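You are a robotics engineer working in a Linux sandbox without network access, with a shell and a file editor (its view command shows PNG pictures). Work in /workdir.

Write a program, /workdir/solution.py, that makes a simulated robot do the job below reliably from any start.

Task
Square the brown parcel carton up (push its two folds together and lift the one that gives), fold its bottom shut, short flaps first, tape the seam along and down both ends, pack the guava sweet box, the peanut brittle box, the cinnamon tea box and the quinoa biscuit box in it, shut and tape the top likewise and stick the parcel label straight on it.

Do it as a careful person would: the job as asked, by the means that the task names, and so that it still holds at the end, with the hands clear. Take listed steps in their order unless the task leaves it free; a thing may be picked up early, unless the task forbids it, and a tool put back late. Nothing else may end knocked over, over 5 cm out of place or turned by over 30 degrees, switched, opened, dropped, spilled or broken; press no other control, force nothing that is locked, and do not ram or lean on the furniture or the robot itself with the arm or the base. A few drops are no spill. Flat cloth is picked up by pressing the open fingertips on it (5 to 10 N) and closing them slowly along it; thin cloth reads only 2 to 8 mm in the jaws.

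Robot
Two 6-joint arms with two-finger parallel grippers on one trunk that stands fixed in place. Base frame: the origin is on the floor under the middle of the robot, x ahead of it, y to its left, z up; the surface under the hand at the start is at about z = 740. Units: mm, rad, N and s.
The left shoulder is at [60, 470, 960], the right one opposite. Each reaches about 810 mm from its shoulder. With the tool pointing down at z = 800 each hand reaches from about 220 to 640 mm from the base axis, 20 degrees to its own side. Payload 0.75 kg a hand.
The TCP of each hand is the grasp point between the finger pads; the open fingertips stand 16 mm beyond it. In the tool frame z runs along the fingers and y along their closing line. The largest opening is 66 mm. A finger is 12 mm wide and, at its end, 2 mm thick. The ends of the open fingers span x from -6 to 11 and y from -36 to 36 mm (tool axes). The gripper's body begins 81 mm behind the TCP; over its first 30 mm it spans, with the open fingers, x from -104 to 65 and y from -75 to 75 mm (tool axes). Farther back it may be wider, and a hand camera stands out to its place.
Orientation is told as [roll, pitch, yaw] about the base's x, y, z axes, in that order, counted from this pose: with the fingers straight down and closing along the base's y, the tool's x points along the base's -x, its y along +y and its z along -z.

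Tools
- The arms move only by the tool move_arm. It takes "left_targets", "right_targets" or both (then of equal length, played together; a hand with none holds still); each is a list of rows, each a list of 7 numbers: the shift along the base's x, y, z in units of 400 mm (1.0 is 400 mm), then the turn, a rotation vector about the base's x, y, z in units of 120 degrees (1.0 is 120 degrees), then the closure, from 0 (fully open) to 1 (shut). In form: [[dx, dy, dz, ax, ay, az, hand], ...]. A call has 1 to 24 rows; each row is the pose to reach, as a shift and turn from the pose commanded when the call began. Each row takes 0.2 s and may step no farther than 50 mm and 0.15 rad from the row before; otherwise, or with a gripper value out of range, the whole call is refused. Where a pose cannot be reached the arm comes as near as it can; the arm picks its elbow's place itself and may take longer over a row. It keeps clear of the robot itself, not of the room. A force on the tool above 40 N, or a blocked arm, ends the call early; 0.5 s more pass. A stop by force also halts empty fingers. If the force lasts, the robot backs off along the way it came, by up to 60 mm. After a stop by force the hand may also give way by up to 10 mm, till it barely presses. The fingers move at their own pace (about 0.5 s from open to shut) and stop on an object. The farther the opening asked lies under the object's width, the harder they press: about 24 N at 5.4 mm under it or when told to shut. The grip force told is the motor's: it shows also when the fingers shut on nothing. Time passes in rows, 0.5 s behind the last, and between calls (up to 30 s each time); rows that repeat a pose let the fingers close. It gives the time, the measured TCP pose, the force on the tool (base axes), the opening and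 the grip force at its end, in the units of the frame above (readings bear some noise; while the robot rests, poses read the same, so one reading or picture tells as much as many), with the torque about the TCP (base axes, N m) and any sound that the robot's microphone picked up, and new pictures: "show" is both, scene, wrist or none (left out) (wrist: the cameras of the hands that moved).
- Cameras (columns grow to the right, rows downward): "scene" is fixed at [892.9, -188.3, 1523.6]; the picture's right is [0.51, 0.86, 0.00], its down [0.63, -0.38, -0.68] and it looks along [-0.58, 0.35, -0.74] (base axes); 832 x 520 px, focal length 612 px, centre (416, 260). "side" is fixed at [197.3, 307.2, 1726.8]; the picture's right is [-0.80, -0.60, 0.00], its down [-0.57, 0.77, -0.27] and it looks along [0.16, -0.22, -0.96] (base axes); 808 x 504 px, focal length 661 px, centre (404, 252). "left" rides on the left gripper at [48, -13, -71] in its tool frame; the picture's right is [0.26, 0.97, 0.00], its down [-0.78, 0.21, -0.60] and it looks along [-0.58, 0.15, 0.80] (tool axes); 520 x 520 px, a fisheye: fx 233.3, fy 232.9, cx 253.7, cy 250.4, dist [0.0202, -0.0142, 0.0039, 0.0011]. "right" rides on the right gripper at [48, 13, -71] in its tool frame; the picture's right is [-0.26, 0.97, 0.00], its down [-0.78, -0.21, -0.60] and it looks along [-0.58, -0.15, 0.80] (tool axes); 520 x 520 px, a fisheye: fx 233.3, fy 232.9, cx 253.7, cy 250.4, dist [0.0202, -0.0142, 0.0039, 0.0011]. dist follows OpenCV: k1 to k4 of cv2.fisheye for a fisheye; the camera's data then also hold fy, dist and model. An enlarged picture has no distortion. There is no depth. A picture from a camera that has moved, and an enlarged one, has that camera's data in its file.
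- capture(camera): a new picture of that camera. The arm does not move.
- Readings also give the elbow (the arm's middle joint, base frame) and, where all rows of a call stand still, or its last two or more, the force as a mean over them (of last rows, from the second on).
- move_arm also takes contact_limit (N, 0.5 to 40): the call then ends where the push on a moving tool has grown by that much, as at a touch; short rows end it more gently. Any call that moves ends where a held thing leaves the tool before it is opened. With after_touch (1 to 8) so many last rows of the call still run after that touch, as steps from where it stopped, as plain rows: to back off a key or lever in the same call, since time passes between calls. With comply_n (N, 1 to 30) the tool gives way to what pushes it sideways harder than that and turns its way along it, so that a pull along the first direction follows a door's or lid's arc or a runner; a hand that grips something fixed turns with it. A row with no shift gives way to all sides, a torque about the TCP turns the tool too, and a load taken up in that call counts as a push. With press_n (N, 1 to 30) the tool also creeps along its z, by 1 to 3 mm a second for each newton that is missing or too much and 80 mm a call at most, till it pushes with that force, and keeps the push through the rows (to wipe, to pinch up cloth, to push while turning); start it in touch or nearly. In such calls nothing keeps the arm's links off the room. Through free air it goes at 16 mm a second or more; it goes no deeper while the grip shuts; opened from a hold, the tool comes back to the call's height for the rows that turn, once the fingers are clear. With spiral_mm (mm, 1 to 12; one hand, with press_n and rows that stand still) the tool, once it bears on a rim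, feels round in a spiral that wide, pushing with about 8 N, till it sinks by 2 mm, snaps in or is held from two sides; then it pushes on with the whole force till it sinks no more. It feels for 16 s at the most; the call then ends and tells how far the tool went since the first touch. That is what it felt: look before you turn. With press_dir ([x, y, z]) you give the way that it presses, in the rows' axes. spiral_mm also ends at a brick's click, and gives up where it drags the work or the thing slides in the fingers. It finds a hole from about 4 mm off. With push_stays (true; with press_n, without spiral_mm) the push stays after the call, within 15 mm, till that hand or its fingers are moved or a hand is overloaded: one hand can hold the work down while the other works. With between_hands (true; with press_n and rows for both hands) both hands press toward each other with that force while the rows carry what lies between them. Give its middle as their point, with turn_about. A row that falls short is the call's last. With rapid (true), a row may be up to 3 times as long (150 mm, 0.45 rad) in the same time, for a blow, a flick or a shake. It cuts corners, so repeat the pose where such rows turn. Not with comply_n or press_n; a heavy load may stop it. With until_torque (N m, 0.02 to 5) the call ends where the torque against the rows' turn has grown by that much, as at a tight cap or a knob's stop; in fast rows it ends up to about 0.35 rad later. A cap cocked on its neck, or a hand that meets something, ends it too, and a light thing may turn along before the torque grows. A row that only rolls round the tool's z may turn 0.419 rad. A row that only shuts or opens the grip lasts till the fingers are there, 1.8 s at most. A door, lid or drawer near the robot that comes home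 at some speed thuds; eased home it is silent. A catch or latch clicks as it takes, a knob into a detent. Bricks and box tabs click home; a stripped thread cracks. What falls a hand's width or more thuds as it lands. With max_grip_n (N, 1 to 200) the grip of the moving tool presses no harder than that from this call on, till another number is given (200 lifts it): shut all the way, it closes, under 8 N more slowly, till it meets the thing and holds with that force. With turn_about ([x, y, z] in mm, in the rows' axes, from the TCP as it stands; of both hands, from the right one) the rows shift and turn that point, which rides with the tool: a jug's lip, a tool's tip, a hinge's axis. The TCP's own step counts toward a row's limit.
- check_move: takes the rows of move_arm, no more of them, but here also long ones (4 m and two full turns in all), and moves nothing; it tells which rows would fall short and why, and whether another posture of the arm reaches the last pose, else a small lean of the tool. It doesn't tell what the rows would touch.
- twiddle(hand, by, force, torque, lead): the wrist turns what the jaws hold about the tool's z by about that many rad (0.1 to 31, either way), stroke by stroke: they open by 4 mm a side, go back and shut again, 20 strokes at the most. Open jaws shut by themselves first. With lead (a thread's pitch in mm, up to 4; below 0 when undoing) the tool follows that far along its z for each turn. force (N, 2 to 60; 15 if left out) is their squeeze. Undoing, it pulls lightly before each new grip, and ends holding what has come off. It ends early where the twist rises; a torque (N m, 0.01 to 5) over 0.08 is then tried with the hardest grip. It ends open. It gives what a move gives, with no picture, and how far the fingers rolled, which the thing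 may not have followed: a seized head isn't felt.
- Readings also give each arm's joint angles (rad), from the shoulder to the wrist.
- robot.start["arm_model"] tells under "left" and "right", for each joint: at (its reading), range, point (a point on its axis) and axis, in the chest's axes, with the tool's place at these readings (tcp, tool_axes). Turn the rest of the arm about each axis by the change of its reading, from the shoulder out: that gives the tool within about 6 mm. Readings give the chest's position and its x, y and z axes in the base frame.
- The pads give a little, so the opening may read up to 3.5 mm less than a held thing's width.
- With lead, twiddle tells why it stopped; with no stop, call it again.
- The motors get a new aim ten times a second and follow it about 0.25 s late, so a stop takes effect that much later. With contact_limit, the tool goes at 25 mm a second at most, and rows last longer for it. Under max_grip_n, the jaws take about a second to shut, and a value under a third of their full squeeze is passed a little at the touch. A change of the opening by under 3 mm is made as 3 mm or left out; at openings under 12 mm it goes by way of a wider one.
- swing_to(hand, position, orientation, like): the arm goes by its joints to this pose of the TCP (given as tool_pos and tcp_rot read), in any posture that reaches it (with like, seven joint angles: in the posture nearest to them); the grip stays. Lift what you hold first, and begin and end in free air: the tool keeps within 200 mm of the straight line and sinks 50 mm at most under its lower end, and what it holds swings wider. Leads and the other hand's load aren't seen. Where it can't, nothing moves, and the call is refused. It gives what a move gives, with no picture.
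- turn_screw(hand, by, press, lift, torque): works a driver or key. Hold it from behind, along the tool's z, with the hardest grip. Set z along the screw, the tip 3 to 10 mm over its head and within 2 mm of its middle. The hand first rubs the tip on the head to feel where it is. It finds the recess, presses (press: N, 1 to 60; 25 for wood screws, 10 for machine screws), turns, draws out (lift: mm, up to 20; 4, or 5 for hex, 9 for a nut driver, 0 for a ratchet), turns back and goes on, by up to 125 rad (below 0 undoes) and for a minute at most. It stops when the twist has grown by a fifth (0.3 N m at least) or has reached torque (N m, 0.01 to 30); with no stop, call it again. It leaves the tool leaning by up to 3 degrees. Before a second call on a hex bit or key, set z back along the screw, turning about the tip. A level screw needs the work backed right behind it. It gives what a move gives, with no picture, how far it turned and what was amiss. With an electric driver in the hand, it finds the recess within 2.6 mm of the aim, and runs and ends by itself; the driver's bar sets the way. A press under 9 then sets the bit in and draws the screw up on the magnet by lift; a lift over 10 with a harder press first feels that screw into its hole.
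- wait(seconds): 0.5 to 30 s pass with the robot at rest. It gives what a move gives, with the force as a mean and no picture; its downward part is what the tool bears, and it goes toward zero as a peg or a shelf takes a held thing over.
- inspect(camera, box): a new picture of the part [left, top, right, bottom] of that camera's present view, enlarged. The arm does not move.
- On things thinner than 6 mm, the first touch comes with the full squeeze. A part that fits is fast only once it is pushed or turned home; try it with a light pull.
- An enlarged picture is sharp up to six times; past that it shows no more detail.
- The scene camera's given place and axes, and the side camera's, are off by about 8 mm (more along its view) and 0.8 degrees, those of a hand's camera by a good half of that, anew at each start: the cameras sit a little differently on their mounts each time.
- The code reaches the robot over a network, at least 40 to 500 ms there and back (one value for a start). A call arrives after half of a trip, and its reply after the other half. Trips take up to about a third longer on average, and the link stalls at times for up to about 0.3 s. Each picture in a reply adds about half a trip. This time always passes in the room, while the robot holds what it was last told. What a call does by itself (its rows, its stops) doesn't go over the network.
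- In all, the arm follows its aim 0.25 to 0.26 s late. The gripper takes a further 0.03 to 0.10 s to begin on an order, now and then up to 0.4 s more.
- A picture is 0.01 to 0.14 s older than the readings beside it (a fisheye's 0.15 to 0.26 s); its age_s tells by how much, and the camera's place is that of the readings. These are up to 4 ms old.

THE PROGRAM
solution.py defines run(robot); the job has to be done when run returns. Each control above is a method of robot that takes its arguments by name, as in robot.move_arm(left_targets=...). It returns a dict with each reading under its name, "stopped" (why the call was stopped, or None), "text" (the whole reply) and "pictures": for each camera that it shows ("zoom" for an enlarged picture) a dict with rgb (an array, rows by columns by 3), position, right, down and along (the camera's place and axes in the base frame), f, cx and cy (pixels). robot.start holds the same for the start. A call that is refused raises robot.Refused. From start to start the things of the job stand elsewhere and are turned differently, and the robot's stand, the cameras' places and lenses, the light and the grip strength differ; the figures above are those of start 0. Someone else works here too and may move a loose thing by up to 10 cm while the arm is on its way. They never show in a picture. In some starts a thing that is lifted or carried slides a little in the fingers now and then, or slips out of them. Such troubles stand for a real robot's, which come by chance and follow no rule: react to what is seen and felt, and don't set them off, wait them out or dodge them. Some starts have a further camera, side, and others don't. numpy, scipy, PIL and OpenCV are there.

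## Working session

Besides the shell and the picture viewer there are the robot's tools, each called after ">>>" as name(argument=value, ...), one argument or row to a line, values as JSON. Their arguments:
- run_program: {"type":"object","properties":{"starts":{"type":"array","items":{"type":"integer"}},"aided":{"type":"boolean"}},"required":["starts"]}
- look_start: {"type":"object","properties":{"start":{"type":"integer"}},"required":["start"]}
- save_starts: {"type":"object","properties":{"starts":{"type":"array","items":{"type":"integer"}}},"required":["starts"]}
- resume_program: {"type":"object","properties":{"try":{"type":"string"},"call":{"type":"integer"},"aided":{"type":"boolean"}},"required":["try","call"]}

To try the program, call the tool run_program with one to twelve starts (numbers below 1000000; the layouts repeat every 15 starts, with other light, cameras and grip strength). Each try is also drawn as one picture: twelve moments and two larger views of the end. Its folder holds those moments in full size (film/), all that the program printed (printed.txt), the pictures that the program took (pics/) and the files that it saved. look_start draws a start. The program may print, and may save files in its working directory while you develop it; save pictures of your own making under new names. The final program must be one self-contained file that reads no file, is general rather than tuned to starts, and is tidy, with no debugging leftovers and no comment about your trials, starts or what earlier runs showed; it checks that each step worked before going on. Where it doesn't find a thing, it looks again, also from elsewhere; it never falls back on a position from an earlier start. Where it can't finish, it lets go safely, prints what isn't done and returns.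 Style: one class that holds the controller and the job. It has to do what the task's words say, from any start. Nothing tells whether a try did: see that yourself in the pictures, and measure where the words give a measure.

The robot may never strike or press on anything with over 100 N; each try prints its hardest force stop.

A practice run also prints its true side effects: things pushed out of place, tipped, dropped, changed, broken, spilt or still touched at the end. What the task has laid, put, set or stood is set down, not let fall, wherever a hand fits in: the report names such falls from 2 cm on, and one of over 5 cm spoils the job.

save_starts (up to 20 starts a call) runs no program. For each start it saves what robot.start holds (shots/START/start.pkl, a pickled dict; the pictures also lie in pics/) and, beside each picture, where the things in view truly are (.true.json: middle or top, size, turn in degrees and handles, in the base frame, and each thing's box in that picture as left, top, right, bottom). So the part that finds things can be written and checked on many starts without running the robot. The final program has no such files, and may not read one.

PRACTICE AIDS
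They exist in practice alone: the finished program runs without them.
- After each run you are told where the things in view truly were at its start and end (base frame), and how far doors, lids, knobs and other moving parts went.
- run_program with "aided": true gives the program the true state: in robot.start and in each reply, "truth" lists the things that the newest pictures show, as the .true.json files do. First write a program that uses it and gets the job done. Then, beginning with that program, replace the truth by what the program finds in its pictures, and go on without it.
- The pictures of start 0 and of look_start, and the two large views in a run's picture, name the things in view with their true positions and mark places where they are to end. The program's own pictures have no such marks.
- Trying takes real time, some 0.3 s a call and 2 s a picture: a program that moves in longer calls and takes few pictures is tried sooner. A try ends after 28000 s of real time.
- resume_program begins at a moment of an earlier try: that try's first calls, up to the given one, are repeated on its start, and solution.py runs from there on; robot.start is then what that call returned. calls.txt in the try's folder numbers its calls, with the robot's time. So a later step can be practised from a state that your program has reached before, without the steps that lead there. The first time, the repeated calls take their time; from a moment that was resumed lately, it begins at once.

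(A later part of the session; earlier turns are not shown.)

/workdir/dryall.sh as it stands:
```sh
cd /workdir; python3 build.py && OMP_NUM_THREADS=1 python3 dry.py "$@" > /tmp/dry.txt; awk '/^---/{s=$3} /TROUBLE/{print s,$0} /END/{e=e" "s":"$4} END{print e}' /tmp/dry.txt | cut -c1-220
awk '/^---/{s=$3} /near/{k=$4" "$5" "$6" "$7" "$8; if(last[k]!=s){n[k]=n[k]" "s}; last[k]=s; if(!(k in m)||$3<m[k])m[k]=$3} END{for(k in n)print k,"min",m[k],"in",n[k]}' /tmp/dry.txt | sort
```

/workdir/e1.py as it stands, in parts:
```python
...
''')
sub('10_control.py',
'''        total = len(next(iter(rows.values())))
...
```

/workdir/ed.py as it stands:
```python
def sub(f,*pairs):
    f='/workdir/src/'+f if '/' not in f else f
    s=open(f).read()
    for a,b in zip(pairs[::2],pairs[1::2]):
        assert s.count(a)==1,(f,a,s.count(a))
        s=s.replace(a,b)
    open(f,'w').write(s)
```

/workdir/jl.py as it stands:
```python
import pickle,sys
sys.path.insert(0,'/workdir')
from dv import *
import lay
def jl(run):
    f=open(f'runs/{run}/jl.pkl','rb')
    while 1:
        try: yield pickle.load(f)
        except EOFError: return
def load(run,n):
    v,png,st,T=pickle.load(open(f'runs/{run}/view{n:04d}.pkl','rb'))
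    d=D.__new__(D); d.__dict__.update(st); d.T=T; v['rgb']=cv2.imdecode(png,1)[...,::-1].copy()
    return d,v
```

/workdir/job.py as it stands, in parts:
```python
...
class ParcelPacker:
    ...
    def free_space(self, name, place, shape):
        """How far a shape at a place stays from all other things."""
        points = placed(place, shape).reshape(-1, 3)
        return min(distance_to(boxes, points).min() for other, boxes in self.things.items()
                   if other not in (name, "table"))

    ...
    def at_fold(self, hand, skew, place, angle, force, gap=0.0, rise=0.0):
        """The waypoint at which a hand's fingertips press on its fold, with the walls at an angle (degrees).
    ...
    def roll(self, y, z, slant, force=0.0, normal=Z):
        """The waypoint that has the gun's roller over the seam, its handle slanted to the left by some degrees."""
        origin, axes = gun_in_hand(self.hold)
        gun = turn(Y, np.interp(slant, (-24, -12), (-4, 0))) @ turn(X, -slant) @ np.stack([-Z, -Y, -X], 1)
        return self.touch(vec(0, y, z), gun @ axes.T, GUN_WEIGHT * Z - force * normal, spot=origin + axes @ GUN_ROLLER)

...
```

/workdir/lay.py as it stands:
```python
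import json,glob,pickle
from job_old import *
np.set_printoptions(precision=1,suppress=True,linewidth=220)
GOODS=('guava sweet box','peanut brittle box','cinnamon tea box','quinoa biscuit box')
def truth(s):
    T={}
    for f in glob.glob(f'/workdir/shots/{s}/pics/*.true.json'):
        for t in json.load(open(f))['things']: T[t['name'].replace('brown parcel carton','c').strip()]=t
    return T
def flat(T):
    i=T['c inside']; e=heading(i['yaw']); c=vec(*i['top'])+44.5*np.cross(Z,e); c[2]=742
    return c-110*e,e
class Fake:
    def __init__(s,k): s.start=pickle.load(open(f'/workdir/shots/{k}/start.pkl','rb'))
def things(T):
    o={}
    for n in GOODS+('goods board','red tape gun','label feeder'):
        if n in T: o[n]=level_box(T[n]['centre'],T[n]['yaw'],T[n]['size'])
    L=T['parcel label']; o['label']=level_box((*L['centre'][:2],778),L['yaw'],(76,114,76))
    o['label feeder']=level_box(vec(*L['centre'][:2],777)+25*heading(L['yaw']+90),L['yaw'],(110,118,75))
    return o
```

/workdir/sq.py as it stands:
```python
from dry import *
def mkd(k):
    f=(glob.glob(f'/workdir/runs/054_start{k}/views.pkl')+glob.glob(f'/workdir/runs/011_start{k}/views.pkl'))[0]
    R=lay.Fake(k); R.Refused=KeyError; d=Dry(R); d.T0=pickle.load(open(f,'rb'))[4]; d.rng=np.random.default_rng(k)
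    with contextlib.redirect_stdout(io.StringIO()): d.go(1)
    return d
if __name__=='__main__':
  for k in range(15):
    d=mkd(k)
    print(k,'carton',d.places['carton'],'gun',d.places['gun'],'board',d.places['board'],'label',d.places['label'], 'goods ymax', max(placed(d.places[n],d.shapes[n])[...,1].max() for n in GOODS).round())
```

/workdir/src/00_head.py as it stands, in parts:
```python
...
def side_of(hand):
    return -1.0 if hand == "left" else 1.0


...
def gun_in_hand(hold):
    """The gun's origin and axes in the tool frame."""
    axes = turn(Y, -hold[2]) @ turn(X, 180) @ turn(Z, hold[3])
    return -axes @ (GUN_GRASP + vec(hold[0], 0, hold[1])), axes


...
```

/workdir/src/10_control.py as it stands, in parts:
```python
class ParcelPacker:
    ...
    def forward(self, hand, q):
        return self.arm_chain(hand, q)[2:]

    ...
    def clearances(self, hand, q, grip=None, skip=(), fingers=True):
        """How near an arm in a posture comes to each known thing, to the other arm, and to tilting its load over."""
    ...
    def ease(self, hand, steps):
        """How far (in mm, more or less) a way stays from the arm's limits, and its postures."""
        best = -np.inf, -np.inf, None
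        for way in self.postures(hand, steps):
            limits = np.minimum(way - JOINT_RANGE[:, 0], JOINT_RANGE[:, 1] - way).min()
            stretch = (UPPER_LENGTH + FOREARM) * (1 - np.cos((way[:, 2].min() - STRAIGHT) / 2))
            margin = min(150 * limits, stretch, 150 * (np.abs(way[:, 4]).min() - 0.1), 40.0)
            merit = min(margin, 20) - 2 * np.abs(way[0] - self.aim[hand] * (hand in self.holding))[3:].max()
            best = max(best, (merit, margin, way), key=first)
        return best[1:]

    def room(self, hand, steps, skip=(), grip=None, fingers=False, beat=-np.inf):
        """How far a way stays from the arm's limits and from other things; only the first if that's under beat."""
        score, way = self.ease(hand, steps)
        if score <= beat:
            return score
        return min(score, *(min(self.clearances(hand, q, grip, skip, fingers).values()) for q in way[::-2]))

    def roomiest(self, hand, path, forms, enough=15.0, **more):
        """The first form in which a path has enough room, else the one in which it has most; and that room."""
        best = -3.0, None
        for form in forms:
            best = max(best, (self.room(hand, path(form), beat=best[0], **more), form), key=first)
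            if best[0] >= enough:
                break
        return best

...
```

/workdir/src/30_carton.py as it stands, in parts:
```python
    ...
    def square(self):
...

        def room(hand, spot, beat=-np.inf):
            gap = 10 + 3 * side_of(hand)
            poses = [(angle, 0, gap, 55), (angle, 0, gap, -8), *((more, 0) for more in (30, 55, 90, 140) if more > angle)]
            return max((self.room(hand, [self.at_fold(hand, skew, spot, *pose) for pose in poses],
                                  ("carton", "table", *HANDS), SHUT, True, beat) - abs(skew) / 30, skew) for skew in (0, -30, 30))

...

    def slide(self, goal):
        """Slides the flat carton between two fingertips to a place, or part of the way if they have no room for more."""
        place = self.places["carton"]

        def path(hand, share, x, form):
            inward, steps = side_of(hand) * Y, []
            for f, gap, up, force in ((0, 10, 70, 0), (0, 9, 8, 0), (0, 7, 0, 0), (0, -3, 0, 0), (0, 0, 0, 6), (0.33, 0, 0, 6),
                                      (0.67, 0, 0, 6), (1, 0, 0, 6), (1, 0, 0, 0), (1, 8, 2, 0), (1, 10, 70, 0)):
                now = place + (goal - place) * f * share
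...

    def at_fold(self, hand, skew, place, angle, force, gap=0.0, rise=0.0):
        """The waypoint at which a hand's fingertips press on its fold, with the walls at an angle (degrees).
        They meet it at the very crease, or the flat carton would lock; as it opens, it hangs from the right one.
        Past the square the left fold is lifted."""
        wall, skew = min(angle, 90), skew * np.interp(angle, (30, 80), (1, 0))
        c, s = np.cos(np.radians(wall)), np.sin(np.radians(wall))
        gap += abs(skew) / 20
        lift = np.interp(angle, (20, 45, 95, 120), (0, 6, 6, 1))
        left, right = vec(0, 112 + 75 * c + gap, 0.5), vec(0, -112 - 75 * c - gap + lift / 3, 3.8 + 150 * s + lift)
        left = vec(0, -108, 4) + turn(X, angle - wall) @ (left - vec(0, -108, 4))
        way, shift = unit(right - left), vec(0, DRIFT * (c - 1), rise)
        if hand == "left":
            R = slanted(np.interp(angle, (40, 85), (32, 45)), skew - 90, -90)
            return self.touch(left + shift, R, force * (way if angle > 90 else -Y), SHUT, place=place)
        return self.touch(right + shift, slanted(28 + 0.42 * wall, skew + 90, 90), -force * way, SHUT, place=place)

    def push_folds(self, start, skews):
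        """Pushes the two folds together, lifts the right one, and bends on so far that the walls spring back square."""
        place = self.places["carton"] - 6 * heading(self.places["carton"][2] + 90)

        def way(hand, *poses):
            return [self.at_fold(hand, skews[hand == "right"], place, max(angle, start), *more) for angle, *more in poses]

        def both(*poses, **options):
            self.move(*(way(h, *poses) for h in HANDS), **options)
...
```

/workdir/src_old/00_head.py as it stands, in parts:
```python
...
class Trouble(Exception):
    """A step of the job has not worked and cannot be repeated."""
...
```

```bash
cd /workdir && cat > t41.py <<'E'
from sq import *
k=int(sys.argv[1]); d=mkd(k); spot=vec(*map(float,sys.argv[2:5]))
for h in HANDS:
  gap = 10 + 3 * side_of(h)
  for skew in (0,-30,30,-45,45):
    st=[d.at_fold(h,skew,spot,*p) for p in [(2, 0, gap, 55), (2, 0, gap, -8),(2,0,gap-7), *((more, 0) for more in (30, 55, 90, 140))]]
    e,way=d.ease(h,st)
    if way is None: print(h,skew,'no'); continue
    print(h,skew,'ease %.0f'%e,[('%s %.0f'%min(((n[:4],g) for n,g in d.clearances(h,q,SHUT,('carton','table',*HANDS)).items()),key=lambda t:t[1])) for q in way[::3]])
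E
export OMP_NUM_THREADS=1; python3 t41.py 2 420 230 -25;  python3 t41.py 2 405 240 -25; python3 t41.py 9 405 200 -15
```

```text
left 0 ease 40 ['back -18', 'back -18', 'back -15', 'back -9', 'back -0', 'back 17', 'back 49']
left -30 ease 34 ['back -20', 'back -20', 'back -17', 'back -11', 'back -7', 'back 17', 'back 49']
left 30 ease 40 ['back 12', 'gun 3', 'gun 9', 'back 21', 'back 13', 'back 17', 'back 49']
left -45 ease 27 ['back -20', 'back -20', 'back -18', 'back -12', 'back -8', 'back 17', 'back 49']
left 45 ease 40 ['gun 34', 'gun 5', 'gun 11', 'gun 23', 'back 23', 'back 17', 'back 49']
right 0 ease -4 ['guav 41', 'guav -5', 'guav 2', 'guav 54', 'guav 80', 'guav 77', 'guav 72']
right -30 ease 6 ['guav 46', 'boar 16', 'guav 23', 'stan 49', 'stan 84', 'guav 77', 'guav 72']
right 30 ease 16 ['guav 39', 'guav -13', 'guav -3', 'guav 47', 'guav 77', 'guav 77', 'guav 72']
right -45 ease 10 ['stan 41', 'boar 20', 'boar 30', 'stan 38', 'stan 75', 'guav 77', 'guav 72']
right 45 ease 22 ['guav 40', 'guav -11', 'guav -3', 'guav 47', 'guav 77', 'guav 77', 'guav 72']
left 0 ease 40 ['back -3', 'gun -13', 'gun -6', 'back 6', 'back 15', 'back 32', 'back 64']
left -30 ease 40 ['back -5', 'back -5', 'back -2', 'back 4', 'back 8', 'back 32', 'back 64']
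left 30 ease 40 ['back 27', 'gun -8', 'gun -1', 'gun 11', 'back 28', 'back 32', 'back 64']
left -45 ease 35 ['back -5', 'back -5', 'back -3', 'back 3', 'back 7', 'back 32', 'back 64']
left 45 ease 40 ['gun 29', 'gun -6', 'gun 1', 'gun 13', 'gun 34', 'back 32', 'back 64']
right 0 ease -8 ['guav 49', 'guav 12', 'guav 16', 'guav 62', 'guav 85', 'guav 82', 'guav 77']
right -30 ease 8 ['stan 38', 'boar 27', 'stan 31', 'stan 36', 'stan 72', 'guav 82', 'guav 77']
right 30 ease 5 ['guav 44', 'guav -11', 'guav -3', 'guav 47', 'guav 78', 'guav 82', 'guav 77']
right -45 ease 12 ['stan 29', 'stan 17', 'stan 20', 'stan 25', 'stan 64', 'guav 82', 'guav 77']
right 45 ease 5 ['guav 45', 'guav -11', 'guav -3', 'guav 47', 'guav 77', 'guav 82', 'guav 77']
left 0 ease 40 ['gun 27', 'gun -14', 'gun -7', 'gun 6', 'gun 31', 'back 58', 'back 77']
left -30 ease 40 ['back 25', 'gun 4', 'gun 11', 'gun 25', 'back 35', 'back 58', 'back 77']
left 30 ease 40 ['gun 46', 'gun 3', 'gun 12', 'gun 25', 'gun 33', 'back 58', 'back 77']
left -45 ease 40 ['back 30', 'gun 22', 'gun 27', 'back 35', 'back 32', 'back 58', 'back 77']
left 45 ease 40 ['gun 52', 'gun 13', 'gun 22', 'gun 32', 'gun 40', 'back 58', 'back 77']
right 0 ease 29 ['quin 37', 'quin -8', 'quin -1', 'quin 51', 'quin 80', 'quin 78', 'quin 73']
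right -30 ease -12 ['quin 40', 'boar 8', 'quin 18', 'quin 59', 'quin 90', 'quin 78', 'quin 73']
right 30 ease 40 ['quin 36', 'quin -12', 'quin -3', 'quin 49', 'quin 79', 'quin 78', 'quin 73']
right -45 ease 1 ['quin 42', 'boar 11', 'boar 21', 'stan 58', 'quin 96', 'quin 78', 'quin 73']
right 45 ease 40 ['quin 37', 'quin -11', 'quin -1', 'quin 52', 'quin 79', 'quin 78', 'quin 73']
```

```bash
cd /workdir && python3 - <<'E'
from ed import sub
s=open('src/30_carton.py').read()
a=s.index('        def room(hand, spot, beat'); b=s.index('    def slide(self, goal):')
s=s[:a]+'''        def room(hand, spot, beat=-3.0):
            gap, forms = 10 + 3 * side_of(hand), product((0, -30, 30), (90, -90))
            poses = [(angle, 0, gap, 55), (angle, 0, gap, -8 * (hand == "right")),
                     *((more, 0) for more in (30, 55, 90, 140) if more > angle)]
            return self.roomiest(hand, lambda form: [self.at_fold(hand, form, spot, *pose) for pose in poses], forms,
                                 12.0, beat, skip=("carton", "table", *HANDS), grip=SHUT, fingers=True)

        def inboard(spot):
            """How far the folds stay from the table's edge, and the carton from the robot."""
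            return min(spot[0] - 190 * abs(np.sin(np.radians(spot[2]))) - self.table_edge + 12, (spot[0] - 365) / 3)

        rooms, forms = zip(*(room(h, place) for h in HANDS))
        best = min(*rooms, inboard(place)) + 3, None
        if angle < 16 and best[0] < 10:
            spots = np.array(list(product(range(385, 461, 15), range(170, 320, 10), (-33, -25, -15, -5, 5, 15))), float)
            for spot in spots[np.argsort(np.linalg.norm((spots - place) * vec(1, 1, 4), axis=1))]:
                sweep = (place + (spot - place) * f for f in (0.5, 0.75, 1))
                score = min(12, inboard(spot), *(self.free_space("carton", there, shape) + 5 for there in sweep))
                for h in HANDS:
                    score = min(score, room(h, spot, best[0])[0]) if score > best[0] else score
                best = max(best, (score, spot), key=first)
        if best[1] is not None:
            self.slide(best[1])
        elif None in forms:
            raise Trouble("the hands have no room at the carton's folds")
        else:
            self.push_folds(angle, forms)
        return False

'''+s[b:]
open('src/30_carton.py','w').write(s)
sub('30_carton.py','def at_fold(self, hand, skew, place,','def at_fold(self, hand, form, place,',
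'wall, skew = min(angle, 90), skew * np.interp','wall, skew = min(angle, 90), form[0] * np.interp',
'skew - 90, -90)','skew - 90, -form[1])','skew + 90, 90)','skew + 90, form[1])',
'def push_folds(self, start, skews)','def push_folds(self, start, forms)','skews[hand == "right"]','forms[hand == "right"]',
'''        Past the square the left fold is lifted."""''','''        Past the square the left fold is lifted. Form is the hand's skew and roll."""''')
sub('10_control.py','''forms, enough=15.0, **more):
        """The first form in which a path has enough room, else the one in which it has most; and that room."""
        best = -3.0, None''','''forms, enough=15.0, beat=-3.0, **more):
        """The first form in which a path has enough room, else the one in which it has most; and that room."""
        best = beat, None''','''margin = min(150 * limits, stretch, 150''','''margin = min(150 * limits, stretch + 3, 150''')
E
time LAST=3 bash dryall.sh; grep -E "^---|slide|folds" /tmp/dry.txt | grep -v near| sed 's/  */ /g' | tr '\n' ' ' | sed 's/---/\n/g'
```

```text
 0:3 1:3 2:3 3:3 4:3 5:3 6:3 7:3 8:3 9:3 10:3 11:3 12:3 13:3 14:3
quinoa biscuit box right slide min 8 in  5
reach left stand_up 1122  min 6 in  1 4 5
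table left both 1063  min 4 in  1 2 3 4 5 6 7 8 9 10 11 12 13 14

 start 0  3 slide [452.4 220.5 33.8] [415. 270. -33.]  11 slide [433.7 245.2 0.4] [415. 270. -33.]  19 folds [415. 270. -33.] 2 ((-30, 90), (0, 90)) rooms 17 11 
 start 1  3 slide [449.5 281.6 -0.7] [400. 290. -33.]  12 slide [424.8 285.8 -16.9] [400. 290. -33.]  23 folds [400. 290. -33.] 2 ((0, -90), (0, 90)) rooms 18 14 
 start 2  3 slide [382.2 232.5 -3.5] [400. 240. -25.]  11 folds [400. 240. -25.] 2 ((-30, -90), (-30, 90)) rooms 11 9 
 start 3  3 slide [479.1 174.6 -12.2] [460. 220. -15.]  10 folds [460. 220. -15.] 2 ((0, 90), (0, 90)) rooms 14 17 
 start 4  3 slide [461.4 252.2 -19.1] [400. 300. -33.]  10 slide [430.7 276.1 -26.1] [415. 280. -33.]  17 folds [415. 280. -33.] 2 ((0, -90), (0, 90)) rooms 11 11 
 start 5  4 slide [452.3 313. 17.3] [415. 280. -33.]  12 slide [433.7 296.5 -7.9] [415. 280. -33.]  20 folds [415. 280. -33.] 2 ((0, -90), (0, 90)) rooms 40 11 
 start 6  3 slide [406. 254.6 31.3] [415. 230. 5.]  13 folds [415. 230. 5.] 2 ((30, 90), (-30, 90)) rooms 16 18 
 start 7  3 slide [421.8 207.3 38.3] [415. 210. 5.]  13 folds [415. 210. 5.] 2 ((0, 90), (-30, 90)) rooms 13 12 
 start 8  3 slide [485.6 203.9 -29.8] [460. 200. -33.]  10 folds [460. 200. -33.] 2 ((0, -90), (-30, 90)) rooms 21 17 
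 start 9  3 slide [470.9 184.3 4. ] [400. 270. 15.]  11 folds [400. 270. 15.] 2 ((30, 90), (-30, -90)) rooms 18 11 
 start 10  3 slide [535.4 228.8 -5.9] [460. 270. -15.]  11 folds [460. 270. -15.] 2 ((-30, 90), (-30, 90)) rooms 13 13 
 start 11  3 slide [375. 219. 2.1] [400. 230. -25.]  11 folds [400. 230. -25.] 2 ((-30, -90), (-30, 90)) rooms 14 11 
 start 12  3 slide [518.8 242. -7.2] [445. 240. -33.]  11 folds [445. 240. -33.] 2 ((0, -90), (-30, 90)) rooms 30 18 
 start 13  3 folds [451.6 160.8 -25. ] 2 ((0, -90), (30, 90)) rooms 40 17 
 start 14  3 slide [430.3 189. 2.3] [460. 190. 5.]  12 folds [460. 190. 5.] 2 ((0, 90), (0, 90)) rooms 20 16 
real	1m23.437s
user	2m43.818s
sys	0m0.182s
```

```bash
cd /workdir && for s in 16 22; do echo "== $s"; grep -E "==|TROUBLE|!!|gun|hold|END|FAIL" runs/075_start$s/log.txt | sed 's/  */ /g; s/\[(.*//' | cut -c1-170 | sed -n '9,$p'; done
```

```text
== 16
 206 == 7 tape the bottom t=469/651
 212 loca gun 0 [390.2 602.8 7.6] moved [-1.5 0. 0.2] err [-2.5 0.6 -0.4] q92 s94 
 215 conf gun 0 [389.8 602.8 7.5] moved [-0.5 0. -0.1] err [-3. 0.6 -0.5] q90 s96 
 221 hold [-0.8 -2.5 48.5 -1.2] 8457 handle [-4.5 -2. 0.5] centre [2.6 0.3 1.5]
 227 hold [-0.8 -2.6 48.5 -1. ] 8279 handle [-3. -0.8 -1.2] centre [3.8 1. 0.8]
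 241 hold [-0.2 -2.5 47.8 -2.4] 8622 handle [-4. 1.3 0.5] centre [2.5 3.7 1.1]
 272 loca gun 0 [394.2 604.8 7.1] moved [ 4. 2. -0.5] err [-2. -0.8 0.1] q92 s94 
 275 conf gun 0 [393.8 604.8 7.5] moved [-0.5 0. 0.4] err [-2.5 -0.8 0.5] q92 s96 
 281 hold [ 2.2 -1.9 46.1 -0.6] 9852 handle [-4.8 -1.4 0.4] centre [1.8 0. 1.4]
 287 hold [ 2.5 -1.9 46.2 -0.6] 9565 handle [-3. -0.6 -0.7] centre [4. 1. 1.3]
 301 hold [ 2.5 -1.9 46.2 -2.4] 9844 handle [-4.7 1.9 0.7] centre [2. 3.5 1.4]
 332 loca gun 0 [394.5 604. 6.5] moved [ 0.2 -0.8 -0.6] err [-1.7 0.4 -0.5] q92 s94 
 335 conf gun 0 [393.8 604. 6.9] moved [-0.8 0. 0.4] err [-2.5 0.4 -0.1] q89 s96 
 341 hold [ 5. -5. 47.4 -0.6] 9683 handle [-2.1 -1.5 -3.1] centre [4.6 0.3 0.1]
 347 hold [ 5.2 -5. 47. -0.6] 9463 handle [-0.5 -1.3 -4.1] centre [ 5.6 0.6 -0.3]
 361 hold [ 5.8 -5. 46.5 -2.6] 9942 handle [-1.2 1.2 -2.9] centre [ 5.3 3.9 -0.7]
 392 loca gun 0 [394.8 602. 6. ] moved [ 0.2 -2. -0.5] err [-2. -0.1 0. ] q92 s94 
 395 conf gun 0 [394.2 602. 6. ] moved [-0.5 0. 0. ] err [-2.5 -0.1 0. ] q90 s96 
 401 hold [ 5. -4. 48. -1.] 9440 handle [-1.7 -1.9 -3.2] centre [4.7 0.2 0.4]
 407 hold [ 5. -4.5 47.9 -1. ] 9152 handle [-0.9 -1. -5. ] centre [ 5.4 1.2 -0.3]
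 421 hold [ 6. -4.8 47.6 -2.8] 9474 handle [-1.5 1.6 -3.1] centre [ 5.3 3.3 -0.8]
 435 !! stopped in row 19 (left hand): the held thing left the tool; the commanded pose is now the measured one
 435 TROUBLE the gun has slipped from the left hand 
 443 TROUBLE a move was cut short (out of reach) 
 455 loca gun 0 [414.1 498.4 28. ] moved [ -19.5 -109. 22. ] err [-3.5 -0.9 0. ] q83 s94 
 458 conf gun 0 [415.6 500.4 27.8] moved [ 1.5 2. -0.2] err [-2. 1.1 -0.2] q91 s96 
 464 hold [ 2.2 -6. 47.5 -0.5] 8829 handle [-0.9 -1.8 -3.9] centre [ 5.9 -0.4 -0. ]
 470 hold [ 2.2 -6. 47.5 -0.5] 8571 handle [-0.9 -1.3 -5.4] centre [ 6. 0.9 -1.6]
 484 hold [ 2.5 -6. 47.5 -3. ] 8924 handle [-1.2 1.4 -3.9] centre [ 5.4 4. -0.9]
 497 !! stopped in row 10 (left hand): the held thing left the tool; the commanded pose is now the measured one
 497 TROUBLE the gun has slipped from the left hand 
 503 TROUBLE a move was cut short (out of reach) 
 515 loca gun None [466.5 571.7 28. ] moved [0. 0. 0.] err [-21.8 229.2 74. ] q0 s0 
 517 loca gun None [466.5 571.7 28. ] moved [0. 0. 0.] err [-21.8 229.2 74. ] q44 s0 
 519 loca gun 0 [475.5 306.7 -50. ] moved [ 9. -265. -78.] err [-12.8 -35.8 -4. ] q61 s48 
 519 TROUBLE the left hand has no room for its next move 
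 530 loca gun 0 [457.2 324. -48.5] moved [-18.2 17.2 1.5] err [-31.1 -18.6 -2.5] q81 s82 
 530 TROUBLE the left hand has no room for its next move 
 541 loca gun 0 [456.2 324. -48. ] moved [-1. 0. 0.5] err [-32.1 -18.6 -2. ] q78 s83 
 541 TROUBLE the left hand has no room for its next move 
 541 FAILED tape the bottom the left hand has no room for its next move
 543 END stage 7 t=1322
== 22
 184 == 7 tape the bottom t=409/583
 190 loca gun 0 [351.5 561.5 0.6] moved [0.2 0.2 0.9] err [-1. -1.5 0.6] q92 s92 
 193 conf gun 0 [351.5 561.5 0.4] moved [ 0. 0. -0.2] err [-1. -1.5 0.4] q91 s97 
 199 hold [-1.8 0. 54. -0.2] 6807 handle [-8.4 -0.9 1.2] centre [-1.9 0.7 2.5]
 205 hold [-7.8 -0.8 54.2 -1.8] 5728 handle [-7.7 0.6 -0.4] centre [-0.2 1.9 1.7]
 219 hold [-6.8 -0.8 54.2 -2.1] 5731 handle [-6.5 -0.6 0. ] centre [0.3 0.3 0.4]
 249 loca gun 0 [359.2 562.2 -0.4] moved [ 7.8 0.8 -1. ] err [-2.2 -1.8 -0.4] q92 s91 
 252 conf gun 0 [360. 562.8 0.2] moved [0.8 0.5 0.6] err [-1.5 -1.2 0.2] q92 s97 
 258 hold [ 3.5 -3.4 48.9 -1.1] 8519 handle [-2.6 -1.8 -4.5] centre [ 3.8 0.9 -1.1]
 258 TROUBLE the right hand cannot reach [ 410. 177. 1020.] 
 277 loca gun 0 [358.8 562. -1. ] moved [-0.5 -0.2 -0.6] err [-2.5 -0.5 0. ] q92 s92 
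 280 conf gun 0 [359.8 562. -0.8] moved [1. 0. 0.2] err [-1.5 -0.5 0.2] q90 s96 
 286 hold [-3. 0.5 55. -1. ] 5914 handle [-8.1 -1. 2.8] centre [-1.2 0.7 2.7]
 292 hold [-4. 0.5 55.5 -1. ] 5994 handle [-8.5 0.4 1.7] centre [-1.5 2.6 2.7]
 306 hold [-2. -2. 55.5 -2. ] 6141 handle [-6.3 -1. -0.9] centre [0.5 0.2 1.1]
 333 == 8 lay it on its side t=791/995
 353 == 9 stand it upright t=840/1038
 374 == 10 pack the guava sweet box t=883/1073
 406 !! stopped in row 5 (left hand): the held thing left the tool; the commanded pose is now the measured one
 406 TROUBLE the guava sweet box has slipped from the left hand 
 429 == 11 pack the peanut brittle box t=1004/1176
 466 == 12 pack the cinnamon tea box t=1093/1252
 504 == 13 pack the quinoa biscuit box t=1179/1322
 515 !! stopped in row 5 (right hand): the held thing left the tool; the commanded pose is now the measured one
 515 TROUBLE the quinoa biscuit box has slipped from the right hand 
 534 == 14 fold the top's short flaps t=1253/1381
 564 == 15 crease the top's left flap t=1329/1446
 575 == 16 crease the top's right flap t=1352/1468
 587 == 17 fold the top's long flaps t=1380/1493
 637 == 18 tape the top t=1481/1606
 643 loca gun 0 [363. 559.5 -2.5] moved [ 4.2 -2.5 -1.5] err [-2. -0.5 -0.5] q91 s91 
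 646 conf gun 0 [363.2 560.2 -2. ] moved [0.2 0.8 0.5] err [-1.7 0.2 0. ] q92 s97 
 652 hold [ 5. -4.9 49. -1. ] 8704 handle [-3. -1. -4.7] centre [ 3.9 1.2 -0.9]
 658 hold [ 5. -4.1 49. -1.5] 8494 handle [-2.7 -0.1 -5.5] centre [ 3.4 3.1 -0.5]
 672 hold [ 6.5 -4.6 48.8 -1.4] 8755 handle [-2.7 -1.2 -4.9] centre [ 4.1 0.1 -2.3]
 686 !! stopped in row 15 (left hand): the held thing left the tool; the commanded pose is now the measured one
 686 TROUBLE the gun has slipped from the left hand 
 699 == 19 stick the label on t=1632/1771
 708 TROUBLE a move was cut short (out of reach) 
 770 END stage 20 t=1785
```

```bash
cd /workdir && grep -E "tape (True|False)" runs/075_start16/log.txt | cut -c1-120; sed -n '/^43[0-6] /p;/^49[4-8] /p' runs/075_start16/moves.txt | sed 's/  */ /g; s/\[ /[/g' | cut -c1-160;  sed -n '/^68[3-8] /p' runs/075_start22/moves.txt | sed 's/  */ /g; s/\[ /[/g' | cut -c1-160; python3 - <<'E'
from jl import *
for run,ns,nv in (('075_start16',(434,435,496,497),421),('075_start22',(685,686),672)):
    d,v=load(run,nv)
    for r in jl(run):
        if r[0] in ns and r[1]=='left':
            out=[]
            for q in r[9][::2]:
                p,R=d.forward('left',q); o,a=gun_in_hand(d.hold); G=R@a
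                out.append('%s down%s'%(p.round(),(-G[2]).round(1)))
            print(r[0],r[8],len(r[9])); print('   '+'\n   '.join(out))
E
```

```text
 267   tape False 52 45 43 39 35 29 24 17 8 0 5 13 19 25 29 33 36 36 37 35 30
 267   tape True 84 85 82 81
 269   tape True 81 82 84 89 93 92 91 90 91 93 94 94 93 90 89 86 86 84 84 83 78
 269   tape False 5 9 78 81
 327   tape False 49 44 42 40 32 27 21 15 11 2 3 10 16 21 24 29 31 31 34 29 25
 327   tape True 88 89 91 80
 329   tape True 78 80 83 88 92 91 91 92 91 95 93 93 90 87 84 84 83 82 82 81 74
 329   tape False 6 10 77 79
 387   tape False 48 46 42 39 34 29 24 15 8 1 2 9 16 21 25 29 31 31 32 28 24
 387   tape True 91 80 89 86
 389   tape True 82 83 84 88 92 91 90 91 93 94 93 93 93 91 87 84 81 84 81 82 77
 389   tape False 7 17 76 80
 450   tape False 48 44 41 38 34 28 22 15 7 1 5 12 19 25 29 32 35 35 36 34 28
 450   tape True 94 93 89 83
 452   tape True 83 84 85 88 93 92 93 93 91 91 92 94 91 91 88 88 86 88 85 84 79
 452   tape False 6 8 78 79
 510   tape False 86 89 96 88 83 77 73 69 68 62 58 52 49 43 34 25 16 4 4 10 10
 510   tape True 94 90 87 93
 512   tape True 70 72 74 78 79 79 80 80 79 82 79 82 81 81 83 81 81 81 82 81 84
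 512   tape False 4 6 75 75
 525   tape False 79 77 78 84 86 90 91 92 86 77 67 61 50 45 42 33 24 15 4 1 3
 525   tape True 86 87 91 96
 527   tape True 70 70 71 75 77 75 78 80 79 81 82 81 82 81 81 82 81 82 81 81 84
 527   tape False 3 7 73 75
 536   tape False 80 78 82 78 83 90 96 94 90 85 71 61 51 46 39 32 23 15 5 1 1
 536   tape True 98 95 95 94
 538   tape True 69 70 72 74 76 78 78 79 79 81 80 82 82 80 81 81 82 82 81 81 84
 538   tape False 1 8 74 73
430 tape_right 1388 | l [14.5 -183.5 192.3] lag [1.2 0.8 -3.5] F [5.1 -7.4 -2.2] w 21.8 
431 tape_right 1389 heard: snap | l [16.3 37.7 232.9] lag [3. 1.2 -1.7] F [4.3 -1.3 -0.3] w 21.7 
432 tape_right 1389 | l [12.2 264.9 240.1] lag [-1. 0.8 -1.5] F [-3.3 -4.3 -7.8] w 21.7 
433 lift_off 1345 | r [-63.9 -112.3 56.9] lag [1.5 -0. -0.2] F [0.2 12. -0.8] w 19.6 
434 travel 655 | l [-51.8 300.3 98.2] lag [0.6 -0.3 -1.4] F [4.3 3.3 -3.7] w 21.7 
435 travel 655 | l [-46.1 345.8 -69.5] lag [2.6 2.3 3.3] F [0.8 0.2 -1.1] w 0.0 
436 withdraw 1609 | r [-56.5 -73. 8.4] lag [1.5 1.9 6.2] F [-1.3 -2.1 21.3] w 18.2 
494 tape_right 1389 heard: snap | l [16.2 38. 237.7] lag [1.6 0.9 -0.3] F [5.2 -1.3 -1.6] w 21.7 
495 tape_right 1389 | l [12.4 267.7 245.1] lag [-2.2 2.1 0.3] F [-3.5 -3.1 -7.1] w 21.7 
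496 lift_off 1345 | r [-65.7 -111.3 55.8] lag [0.1 1. -1.2] F [-0.5 10.8 -1. ] w 20.2 
497 travel 655 heard: thud | l [-12.6 313.9 108.3] lag [3.2 -1.1 10.7] F [-0.1 0.3 0.6] w 0.0 
498 withdraw 1609 | r [-56.9 -70.1 8.7] lag [1.1 4.8 6.5] F [-0.6 -3.9 20.8] w 19.2 
683 tape_right 1389 | l [11.8 262.7 240.7] lag [-1.1 -1.4 -0.2] F [-3.9 -3.2 -5.4] w 21.8 
684 lift_off 1345 | r [-64.7 -113.2 54.7] lag [0.6 -0.8 -2.4] F [0.3 7.9 -3.5] w 20.0 
685 travel 655 | l [-8.4 277.2 116.9] lag [0.7 0.3 -4.1] F [4.7 4.4 -5.5] w 21.8 
686 travel 655 | l [-60. 291.7 4. ] lag [2.1 1.7 1.1] F [-0.7 0.1 2.2] w 0.0 
687 withdraw 1609 | r [-57.1 -71.8 8. ] lag [0.8 3.2 5.9] F [-1.5 -5.8 21.3] w 18.7 
688 withdraw 1609 | r [-70.1 -92.5 38.5] lag [2.8 -2.3 -13.3] F [0.5 11. -2.5] w 20.0 
434 travel 21
   [ 480.  527. 1165.] down[ 0.9 -0.5 -0. ]
   [ 478.  531. 1152.] down[ 0.8 -0.6 -0.1]
   [ 475.  536. 1139.] down[ 0.7 -0.7 -0.2]
   [ 471.  541. 1125.] down[ 0.6 -0.7 -0.3]
   [ 466.  545. 1112.] down[ 0.6 -0.7 -0.4]
   [ 460.  550. 1098.] down[ 0.5 -0.7 -0.5]
   [ 454.  554. 1084.] down[ 0.4 -0.7 -0.6]
   [ 446.  558. 1069.] down[ 0.3 -0.7 -0.7]
   [ 438.  562. 1055.] down[ 0.3 -0.6 -0.8]
   [ 429.  566. 1041.] down[ 0.2 -0.5 -0.8]
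   [ 419.  570. 1027.] down[ 0.2 -0.4 -0.9]
435 travel 21
   [ 413.  571. 1019.] down[ 0.2 -0.4 -0.9]
   [ 402.  575. 1005.] down[ 0.1 -0.3 -0.9]
   [390. 577. 991.] down[ 0.1 -0.2 -1. ]
   [378. 580. 978.] down[ 0.1 -0.1 -1. ]
   [365. 582. 964.] down[ 0.1  0.  -1. ]
   [382. 579. 953.] down[ 0.1  0.  -1. ]
   [410. 582. 927.] down[ 0.   0.1 -1. ]
   [427. 595. 890.] down[ 0.1  0.  -1. ]
   [431. 604. 860.] down[ 0.1  0.  -1. ]
   [431. 606. 854.] down[ 0.1  0.  -1. ]
   [431. 606. 854.] down[ 0.1  0.  -1. ]
497 travel 21
   [ 481.  532. 1157.] down[ 0.9 -0.4 -0. ]
   [ 479.  541. 1123.] down[ 1.  -0.3 -0.1]
   [ 476.  550. 1093.] down[ 1.  -0.2 -0.2]
   [ 471.  560. 1065.] down[ 1.  -0.  -0.3]
   [ 466.  569. 1041.] down[ 0.9  0.1 -0.3]
   [ 461.  578. 1020.] down[ 0.9  0.2 -0.4]
   [ 457.  586. 1003.] down[ 0.8  0.3 -0.5]
   [453. 592. 988.] down[ 0.7  0.4 -0.6]
   [451. 596. 975.] down[ 0.6  0.4 -0.6]
   [451. 598. 964.] down[ 0.5  0.5 -0.7]
   [451. 597. 955.] down[ 0.4  0.5 -0.8]
685 travel 18
   [ 473.  523. 1091.] down[ 0.9 -0.5 -0. ]
   [ 475.  522. 1079.] down[ 0.8 -0.6 -0.1]
   [ 476.  522. 1067.] down[ 0.7 -0.7 -0.1]
   [ 475.  523. 1055.] down[ 0.6 -0.8 -0.2]
   [ 474.  525. 1041.] down[ 0.5 -0.8 -0.3]
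   [ 471.  527. 1027.] down[ 0.4 -0.8 -0.4]
   [ 466.  530. 1012.] down[ 0.3 -0.8 -0.5]
   [460. 534. 997.] down[ 0.2 -0.7 -0.6]
   [452. 538. 981.] down[ 0.2 -0.6 -0.7]
686 travel 18
   [443. 542. 964.] down[ 0.1 -0.5 -0.8]
   [431. 546. 946.] down[ 0.1 -0.4 -0.9]
   [417. 551. 928.] down[ 0.1 -0.3 -1. ]
   [401. 554. 911.] down[ 0.1 -0.2 -1. ]
   [382. 558. 893.] down[ 0.1 -0.1 -1. ]
   [372. 559. 884.] down[ 0.1  0.  -1. ]
   [393. 558. 862.] down[ 0.1  0.  -1. ]
   [398. 558. 856.] down[ 0.1  0.  -1. ]
   [399. 558. 854.] down[ 0.1  0.  -1. ]
```

```bash
cd /workdir && for s in 16 26; do echo == $s; grep -E "tape_right|tape_left" runs/075_start$s/moves.txt | head -28 | sed 's/  */ /g; s/\[ /[/g; s/tape_//; s/ w [0-9.]*//g' | cut -c1-150; done; for s in 15 17 22 23 25 26 27 29; do echo == $s;  grep -E "tape (True|False)" runs/075_start$s/log.txt | sed 's/  */ /g' | awk 'NF>10{print $1,$4,$5,$6,$7,"..",$(NF-2),$(NF-1),$NF} NF<=10{print $4,$5,$6,$7}' | tr '\n' '|'; echo; done
```

```text
== 16
224 left 1354 | r [2.2 -68.6 57.5] lag [2.1 -0.6 1.5] F [0.1 0.8 2.4] 
225 left 1355 | r [1.1 -58.4 6. ] lag [1. -0.4 4. ] F [-0.3 -0.4 20.6] 
226 left 1358 | l [11.5 321.9 2.2] lag [0.6 -0.4 0.4] F [-2.9 -4.5 -2.5] 
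228 left 1361 heard: rip | l [9.4 303.9 1.7] lag [-1.7 3.5 -0.1] F [2.6 12.6 -6.6] | r [-4.7 -56.9 6.1] lag [-4.7 1.1 4. ] F [-1.5 -4.2 21.2] 
230 left 1362 heard: rip, rip | l [8. 300.4 43.5] lag [-2.9 0.1 -4.2] F [0.6 7.5 -8.5] 
232 left 1363 | l [10.8 259.6 146.5] lag [-0.2 0.7 -0.7] F [4.7 5.5 -4.6] | r [-0.2 -58. 6.3] lag [-0.3 0.1 4.3] F [-1.5 -3.6 16.5] 
233 left 1363 | l [9.8 165.9 195.2] lag [-1.1 1.5 -1.4] F [1.4 1.7 -5.4] | r [-0.2 -57.9 6.3] lag [-0.3 0.1 4.3] F [-1.6 -2.8 15.5] 
234 left 1364 heard: rip | l [10.3 167.2 187.1] lag [-0.8 2.7 0.4] F [2.4 3.6 6.3] 
235 left 1365 heard: rip, rip, rip | l [11.7 21.5 197.4] lag [0.7 3.7 -0.2] F [-2.8 2.2 1.9] 
238 right 1378 | r [-59.3 -74.5 8.4] lag [-1.2 0.4 6.3] F [-1.3 0.7 18.8] 
239 right 1379 heard: rip, rip, rip | l [11.4 -99.1 197.7] lag [0.4 3.1 0.1] F [-2.9 4.2 3. ] 
240 right 1380 | l [10. -203.5 190.7] lag [-0.8 0.6 -1.3] F [-5.4 6. -8.2] 
242 right 1382 heard: snap | l [0.5 -236.1 101.8] lag [0.2 1. -4.1] F [5.9 -10.2 -2.8] 
243 right 1384 | l [2.2 -209.1 103.4] lag [1.9 4. -2.5] F [1.1 -6. -5.6] 
244 right 1387 | l [2.4 -208.5 103.9] lag [2. 3.1 -2. ] F [0.6 -7.5 -6. ] 
245 right 1387 | l [1.8 -206.9 104.2] lag [1.5 3. -1.7] F [4.2 -12.6 -3.7] 
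246 right 1387 | l [2.8 -204.3 115.7] lag [2.5 4.8 -2.2] F [1.7 -6.3 -7.6] 
247 right 1387 heard: rip | l [2.7 -203.5 127.2] lag [2.4 4.9 -2.7] F [1.2 -6.2 -7.8] 
248 right 1387 heard: rip | l [3. -203.8 139.8] lag [2.7 4.9 -2.1] F [1.9 -6.6 -7. ] 
249 right 1387 | l [3.3 -203. 149.9] lag [3. 4.9 -2. ] F [0.6 -5.8 -7.2] 
250 right 1388 | l [11.4 -186.1 197.1] lag [0.4 -0.9 -4.9] F [5.5 -8.4 -0.5] 
251 right 1389 heard: snap | l [11. 37.6 238.9] lag [0.1 -0.2 -1.7] F [5.1 -2.4 -1. ] 
252 right 1389 | l [9.9 266.9 246.4] lag [-1. 0.1 -0.9] F [-3.1 -2.5 -6.4] 
284 left 1354 | r [0.2 -68.2 55.5] lag [0.2 -0.2 -0.4] F [-0.8 -0.2 2. ] 
285 left 1355 | r [-0.1 -57.5 5.9] lag [-0.1 0.5 3.9] F [-0.9 -1.9 20.6] 
286 left 1358 | l [11.6 318.6 2.8] lag [1. -0.9 1.3] F [-2.8 -3.8 -1.4] 
288 left 1361 heard: rip | l [9.2 299.4 1. ] lag [-1.5 2. -0.4] F [1.5 8.5 -7.1] | r [-6.9 -55.5 6. ] lag [-6.9 2.5 3.9] F [0.6 0.5 21. ] 
290 left 1362 heard: rip, rip | l [8.7 295.9 43.3] lag [-2. -1.4 -4.1] F [2.2 8.6 -8.9] 
== 26
203 left 1354 | r [2.4 -69. 56.8] lag [2.3 -1.1 0.8] F [0.8 0. 3. ] 
204 left 1355 | r [1.6 -59.4 6.7] lag [1.5 -1.4 4.6] F [1.2 0.2 20.9] 
205 left 1358 | l [9.3 321.5 4.1] lag [0.2 -0.3 2.4] F [-3.5 -3.4 -2.5] 
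207 left 1361 heard: rip | l [8.8 300.3 3.7] lag [-0.5 0.2 2. ] F [1.9 8.5 -5.7] | r [-5.3 -56.4 7. ] lag [-5.3 1.6 4.8] F [1.6 1.8 19.8] 
209 left 1362 heard: rip, rip | l [7.2 298.6 47.5] lag [-1.9 -1.5 -0.1] F [2.5 7. -8.4] 
211 left 1363 | l [9.4 258.9 147.7] lag [0.2 0.2 0.7] F [4. 4.5 -4.7] | r [-0.9 -57.7 7.2] lag [-0.9 0.2 5. ] F [-1. -2.3 16.2] 
212 left 1363 | l [7.9 164.1 194.6] lag [-1.2 -0.4 -1.8] F [0. 0.7 -6.5] | r [-0.6 -57.7 7.2] lag [-0.7 0.2 5. ] F [-1.5 -2.6 17. ] 
213 left 1364 heard: rip | l [7.7 166.3 185.7] lag [-1.4 1.8 -0.7] F [3.1 3.2 5. ] 
214 left 1365 heard: rip, rip, rip | l [7.9 22.2 195.8] lag [-1.2 4.3 -1.5] F [-3.5 2.9 0. ] 
217 right 1378 | r [-59.1 -75.1 8.1] lag [-1.2 -0.1 6. ] F [-0.7 -1. 18. ] 
218 right 1379 heard: rip, rip, rip | l [9.2 -97.4 196.1] lag [0.1 4.7 -1.2] F [-3.5 5. -0.4] 
219 right 1380 | l [8.3 -201.7 190.7] lag [-0.7 2.2 -1.2] F [-4.8 8. -8.6] 
221 right 1382 heard: snap | l [-3.3 -236.3 103.9] lag [-1.8 0.4 -1.7] F [4.4 -10.7 -3.4] 
222 right 1384 | l [-1.8 -211.4 105.2] lag [-0.3 1.5 -0.3] F [2.5 -11.2 -4.4] 
223 right 1387 | l [-1.6 -211.1 105.4] lag [-0.2 1.9 -0.1] F [1.9 -9.9 -4.4] 
224 right 1387 | l [-1.6 -210.9 105.6] lag [-0.1 2.3 0.1] F [1.9 -10.7 -4.1] 
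225 right 1387 heard: rip | l [-1.6 -208.5 114.8] lag [-0.1 3.8 -2.8] F [0.6 -5.9 -8.7] 
226 right 1387 heard: rip | l [-0.3 -209.2 129.6] lag [1.2 6.5 -0. ] F [-4.2 2.8 -7.6] 
227 right 1387 | l [0.1 -209.3 142.9] lag [1.5 6.7 1.3] F [-3.9 4.7 -7.4] 
228 right 1387 heard: rip | l [0.5 -209.6 153.3] lag [2. 6.2 1.7] F [-4.3 2.2 -7.4] 
229 right 1388 | l [8.6 -184.4 199. ] lag [-0.5 0.6 -2.7] F [6.1 -9.4 0.6] 
230 right 1389 heard: snap | l [9.3 38. 238.6] lag [0.1 0.1 -1.7] F [5.6 -1.8 -0.5] 
231 right 1389 | l [7.4 265.8 245.7] lag [-1.7 -1. -1.1] F [-3.7 -3.5 -7.6] 
546 left 1354 | r [2.7 -69.6 57.4] lag [2.6 -1.6 1.4] F [-2.3 -6.6 1.6] 
547 left 1355 | r [3.7 -58.9 6.6] lag [3.4 -0.9 4.6] F [-1.9 -3.8 21.1] 
548 left 1358 | l [11.4 317. 1.8] lag [-0.3 -1.4 0.4] F [-3.5 -4.8 -1.8] 
550 left 1361 heard: rip | l [9.4 302.5 1.6] lag [-2.4 5.8 0.1] F [2.9 12.6 -8. ] | r [-1.7 -56.5 6.9] lag [-1.8 1.5 4.7] F [-0.2 -1.3 19.5] 
552 left 1362 heard: rip, rip | l [8.7 298.9 45.6] lag [-2.9 2.2 -1.8] F [3.3 12.5 -10.1] 
== 15
269 32 3 2 2 .. 28 23 16|85 82 79 80|271 73 1 0 1 .. 86 86 87|72 74 76 75|328 42 37 33 28 .. 19 15 7|80 78 77 78|330 89 90 92 95 .. 95 91 89|77 80 83 74|
== 17
245 4 28 27 26 .. 9 0 13|0 1 1 0|247 3 66 86 89 .. 91 89 90|89 90 75 91|306 6 33 29 26 .. 7 2 14|2 2 0 0|308 2 77 87 90 .. 89 89 87|94 84 86 84|367 27 23 20 20 .. 5 1 14|0 1 0 0|369 84 85 85 87 .. 90 89 88|87 80 78 86|428 31 27 24 22 .. 8 0 14|82 81 73 72|430 86 86 86 87 .. 90 89 89|91 89 87 87|
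== 22
244 0 1 5 18 .. 15 9 0|75 74 70 76|246 1 0 2 94 .. 82 82 72|61 49 60 71|272 2 1 3 15 .. 11 7 1|73 81 69 80|274 1 1 0 88 .. 82 82 72|61 58 76 65|331 40 33 30 20 .. 18 12 4|83 75 69 71|333 94 94 94 97 .. 85 84 78|66 62 69 81|697 98 94 87 74 .. 32 26 18|87 95 91 84|699 83 89 91 95 .. 88 86 93|84 80 79 82|
== 23
244 1 1 2 0 .. 17 13 3|94 87 83 86|246 1 0 0 1 .. 96 95 94|96 93 99 89|304 7 50 51 47 .. 17 13 2|91 90 86 86|306 0 91 93 96 .. 94 94 93|88 91 90 90|364 8 50 50 47 .. 18 13 2|88 87 88 86|366 0 93 95 97 .. 96 94 93|94 99 91 95|423 57 52 49 46 .. 25 20 11|88 82 81 81|425 91 91 93 94 .. 94 95 94|86 94 89 92|777 103 100 101 102 .. 2 4 0|102 100 98 91|779 92 94 95 100 .. 94 95 97|95 90 87 86|
== 25
243 32 24 23 18 .. 10 5 3|77 73 73 69|245 82 85 86 87 .. 84 84 76|73 77 75 76|605 14 73 93 92 .. 6 6 9|78 84 81 84|607 1 85 86 88 .. 86 86 90|73 72 68 68|
== 26
248 57 51 48 45 .. 3 5 8|79 76 74 73|250 91 92 92 93 .. 82 80 80|79 81 78 86|588 65 59 58 53 .. 8 0 4|89 85 86 87|590 84 84 86 91 .. 89 87 88|81 76 77 75|
== 27
244 4 39 49 45 .. 15 10 4|85 82 80 79|246 0 82 94 95 .. 80 80 60|69 64 66 74|305 58 53 52 48 .. 1 5 7|84 83 83 82|307 93 94 94 95 .. 80 81 61|70 69 74 76|661 73 68 67 65 .. 5 4 7|96 95 98 98|663 88 88 91 94 .. 92 92 79|84 80 74 75|
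== 29
231 6 10 13 11 .. 10 7 2|78 73 71 70|233 1 65 87 87 .. 70 69 71|81 74 77 80|292 5 10 12 9 .. 3 0 5|79 73 69 69|294 0 78 87 86 .. 68 67 69|82 77 79 74|320 6 9 11 9 .. 6 3 2|76 71 70 67|322 0 73 87 87 .. 69 68 69|80 72 78 74|348 5 10 11 9 .. 5 1 4|76 73 71 70|350 0 79 88 87 .. 69 67 68|75 78 79 82|377 5 7 10 8 .. 5 3 2|79 72 68 68|379 1 56 86 88 .. 69 68 69|80 72 73 79|406 6 8 11 8 .. 3 1 4|77 70 67 68|408 0 64 86 85 .. 68 67 68|80 76 76 81|434 4 9 10 8 .. 7 4 2|75 71 69 67|436 1 76 87 87 .. 70 69 70|82 77 78 85|464 6 8 10 8 .. 4 2 3|77 73 70 69|466 1 71 86 86 .. 70 67 69|80 77 78 77|
```

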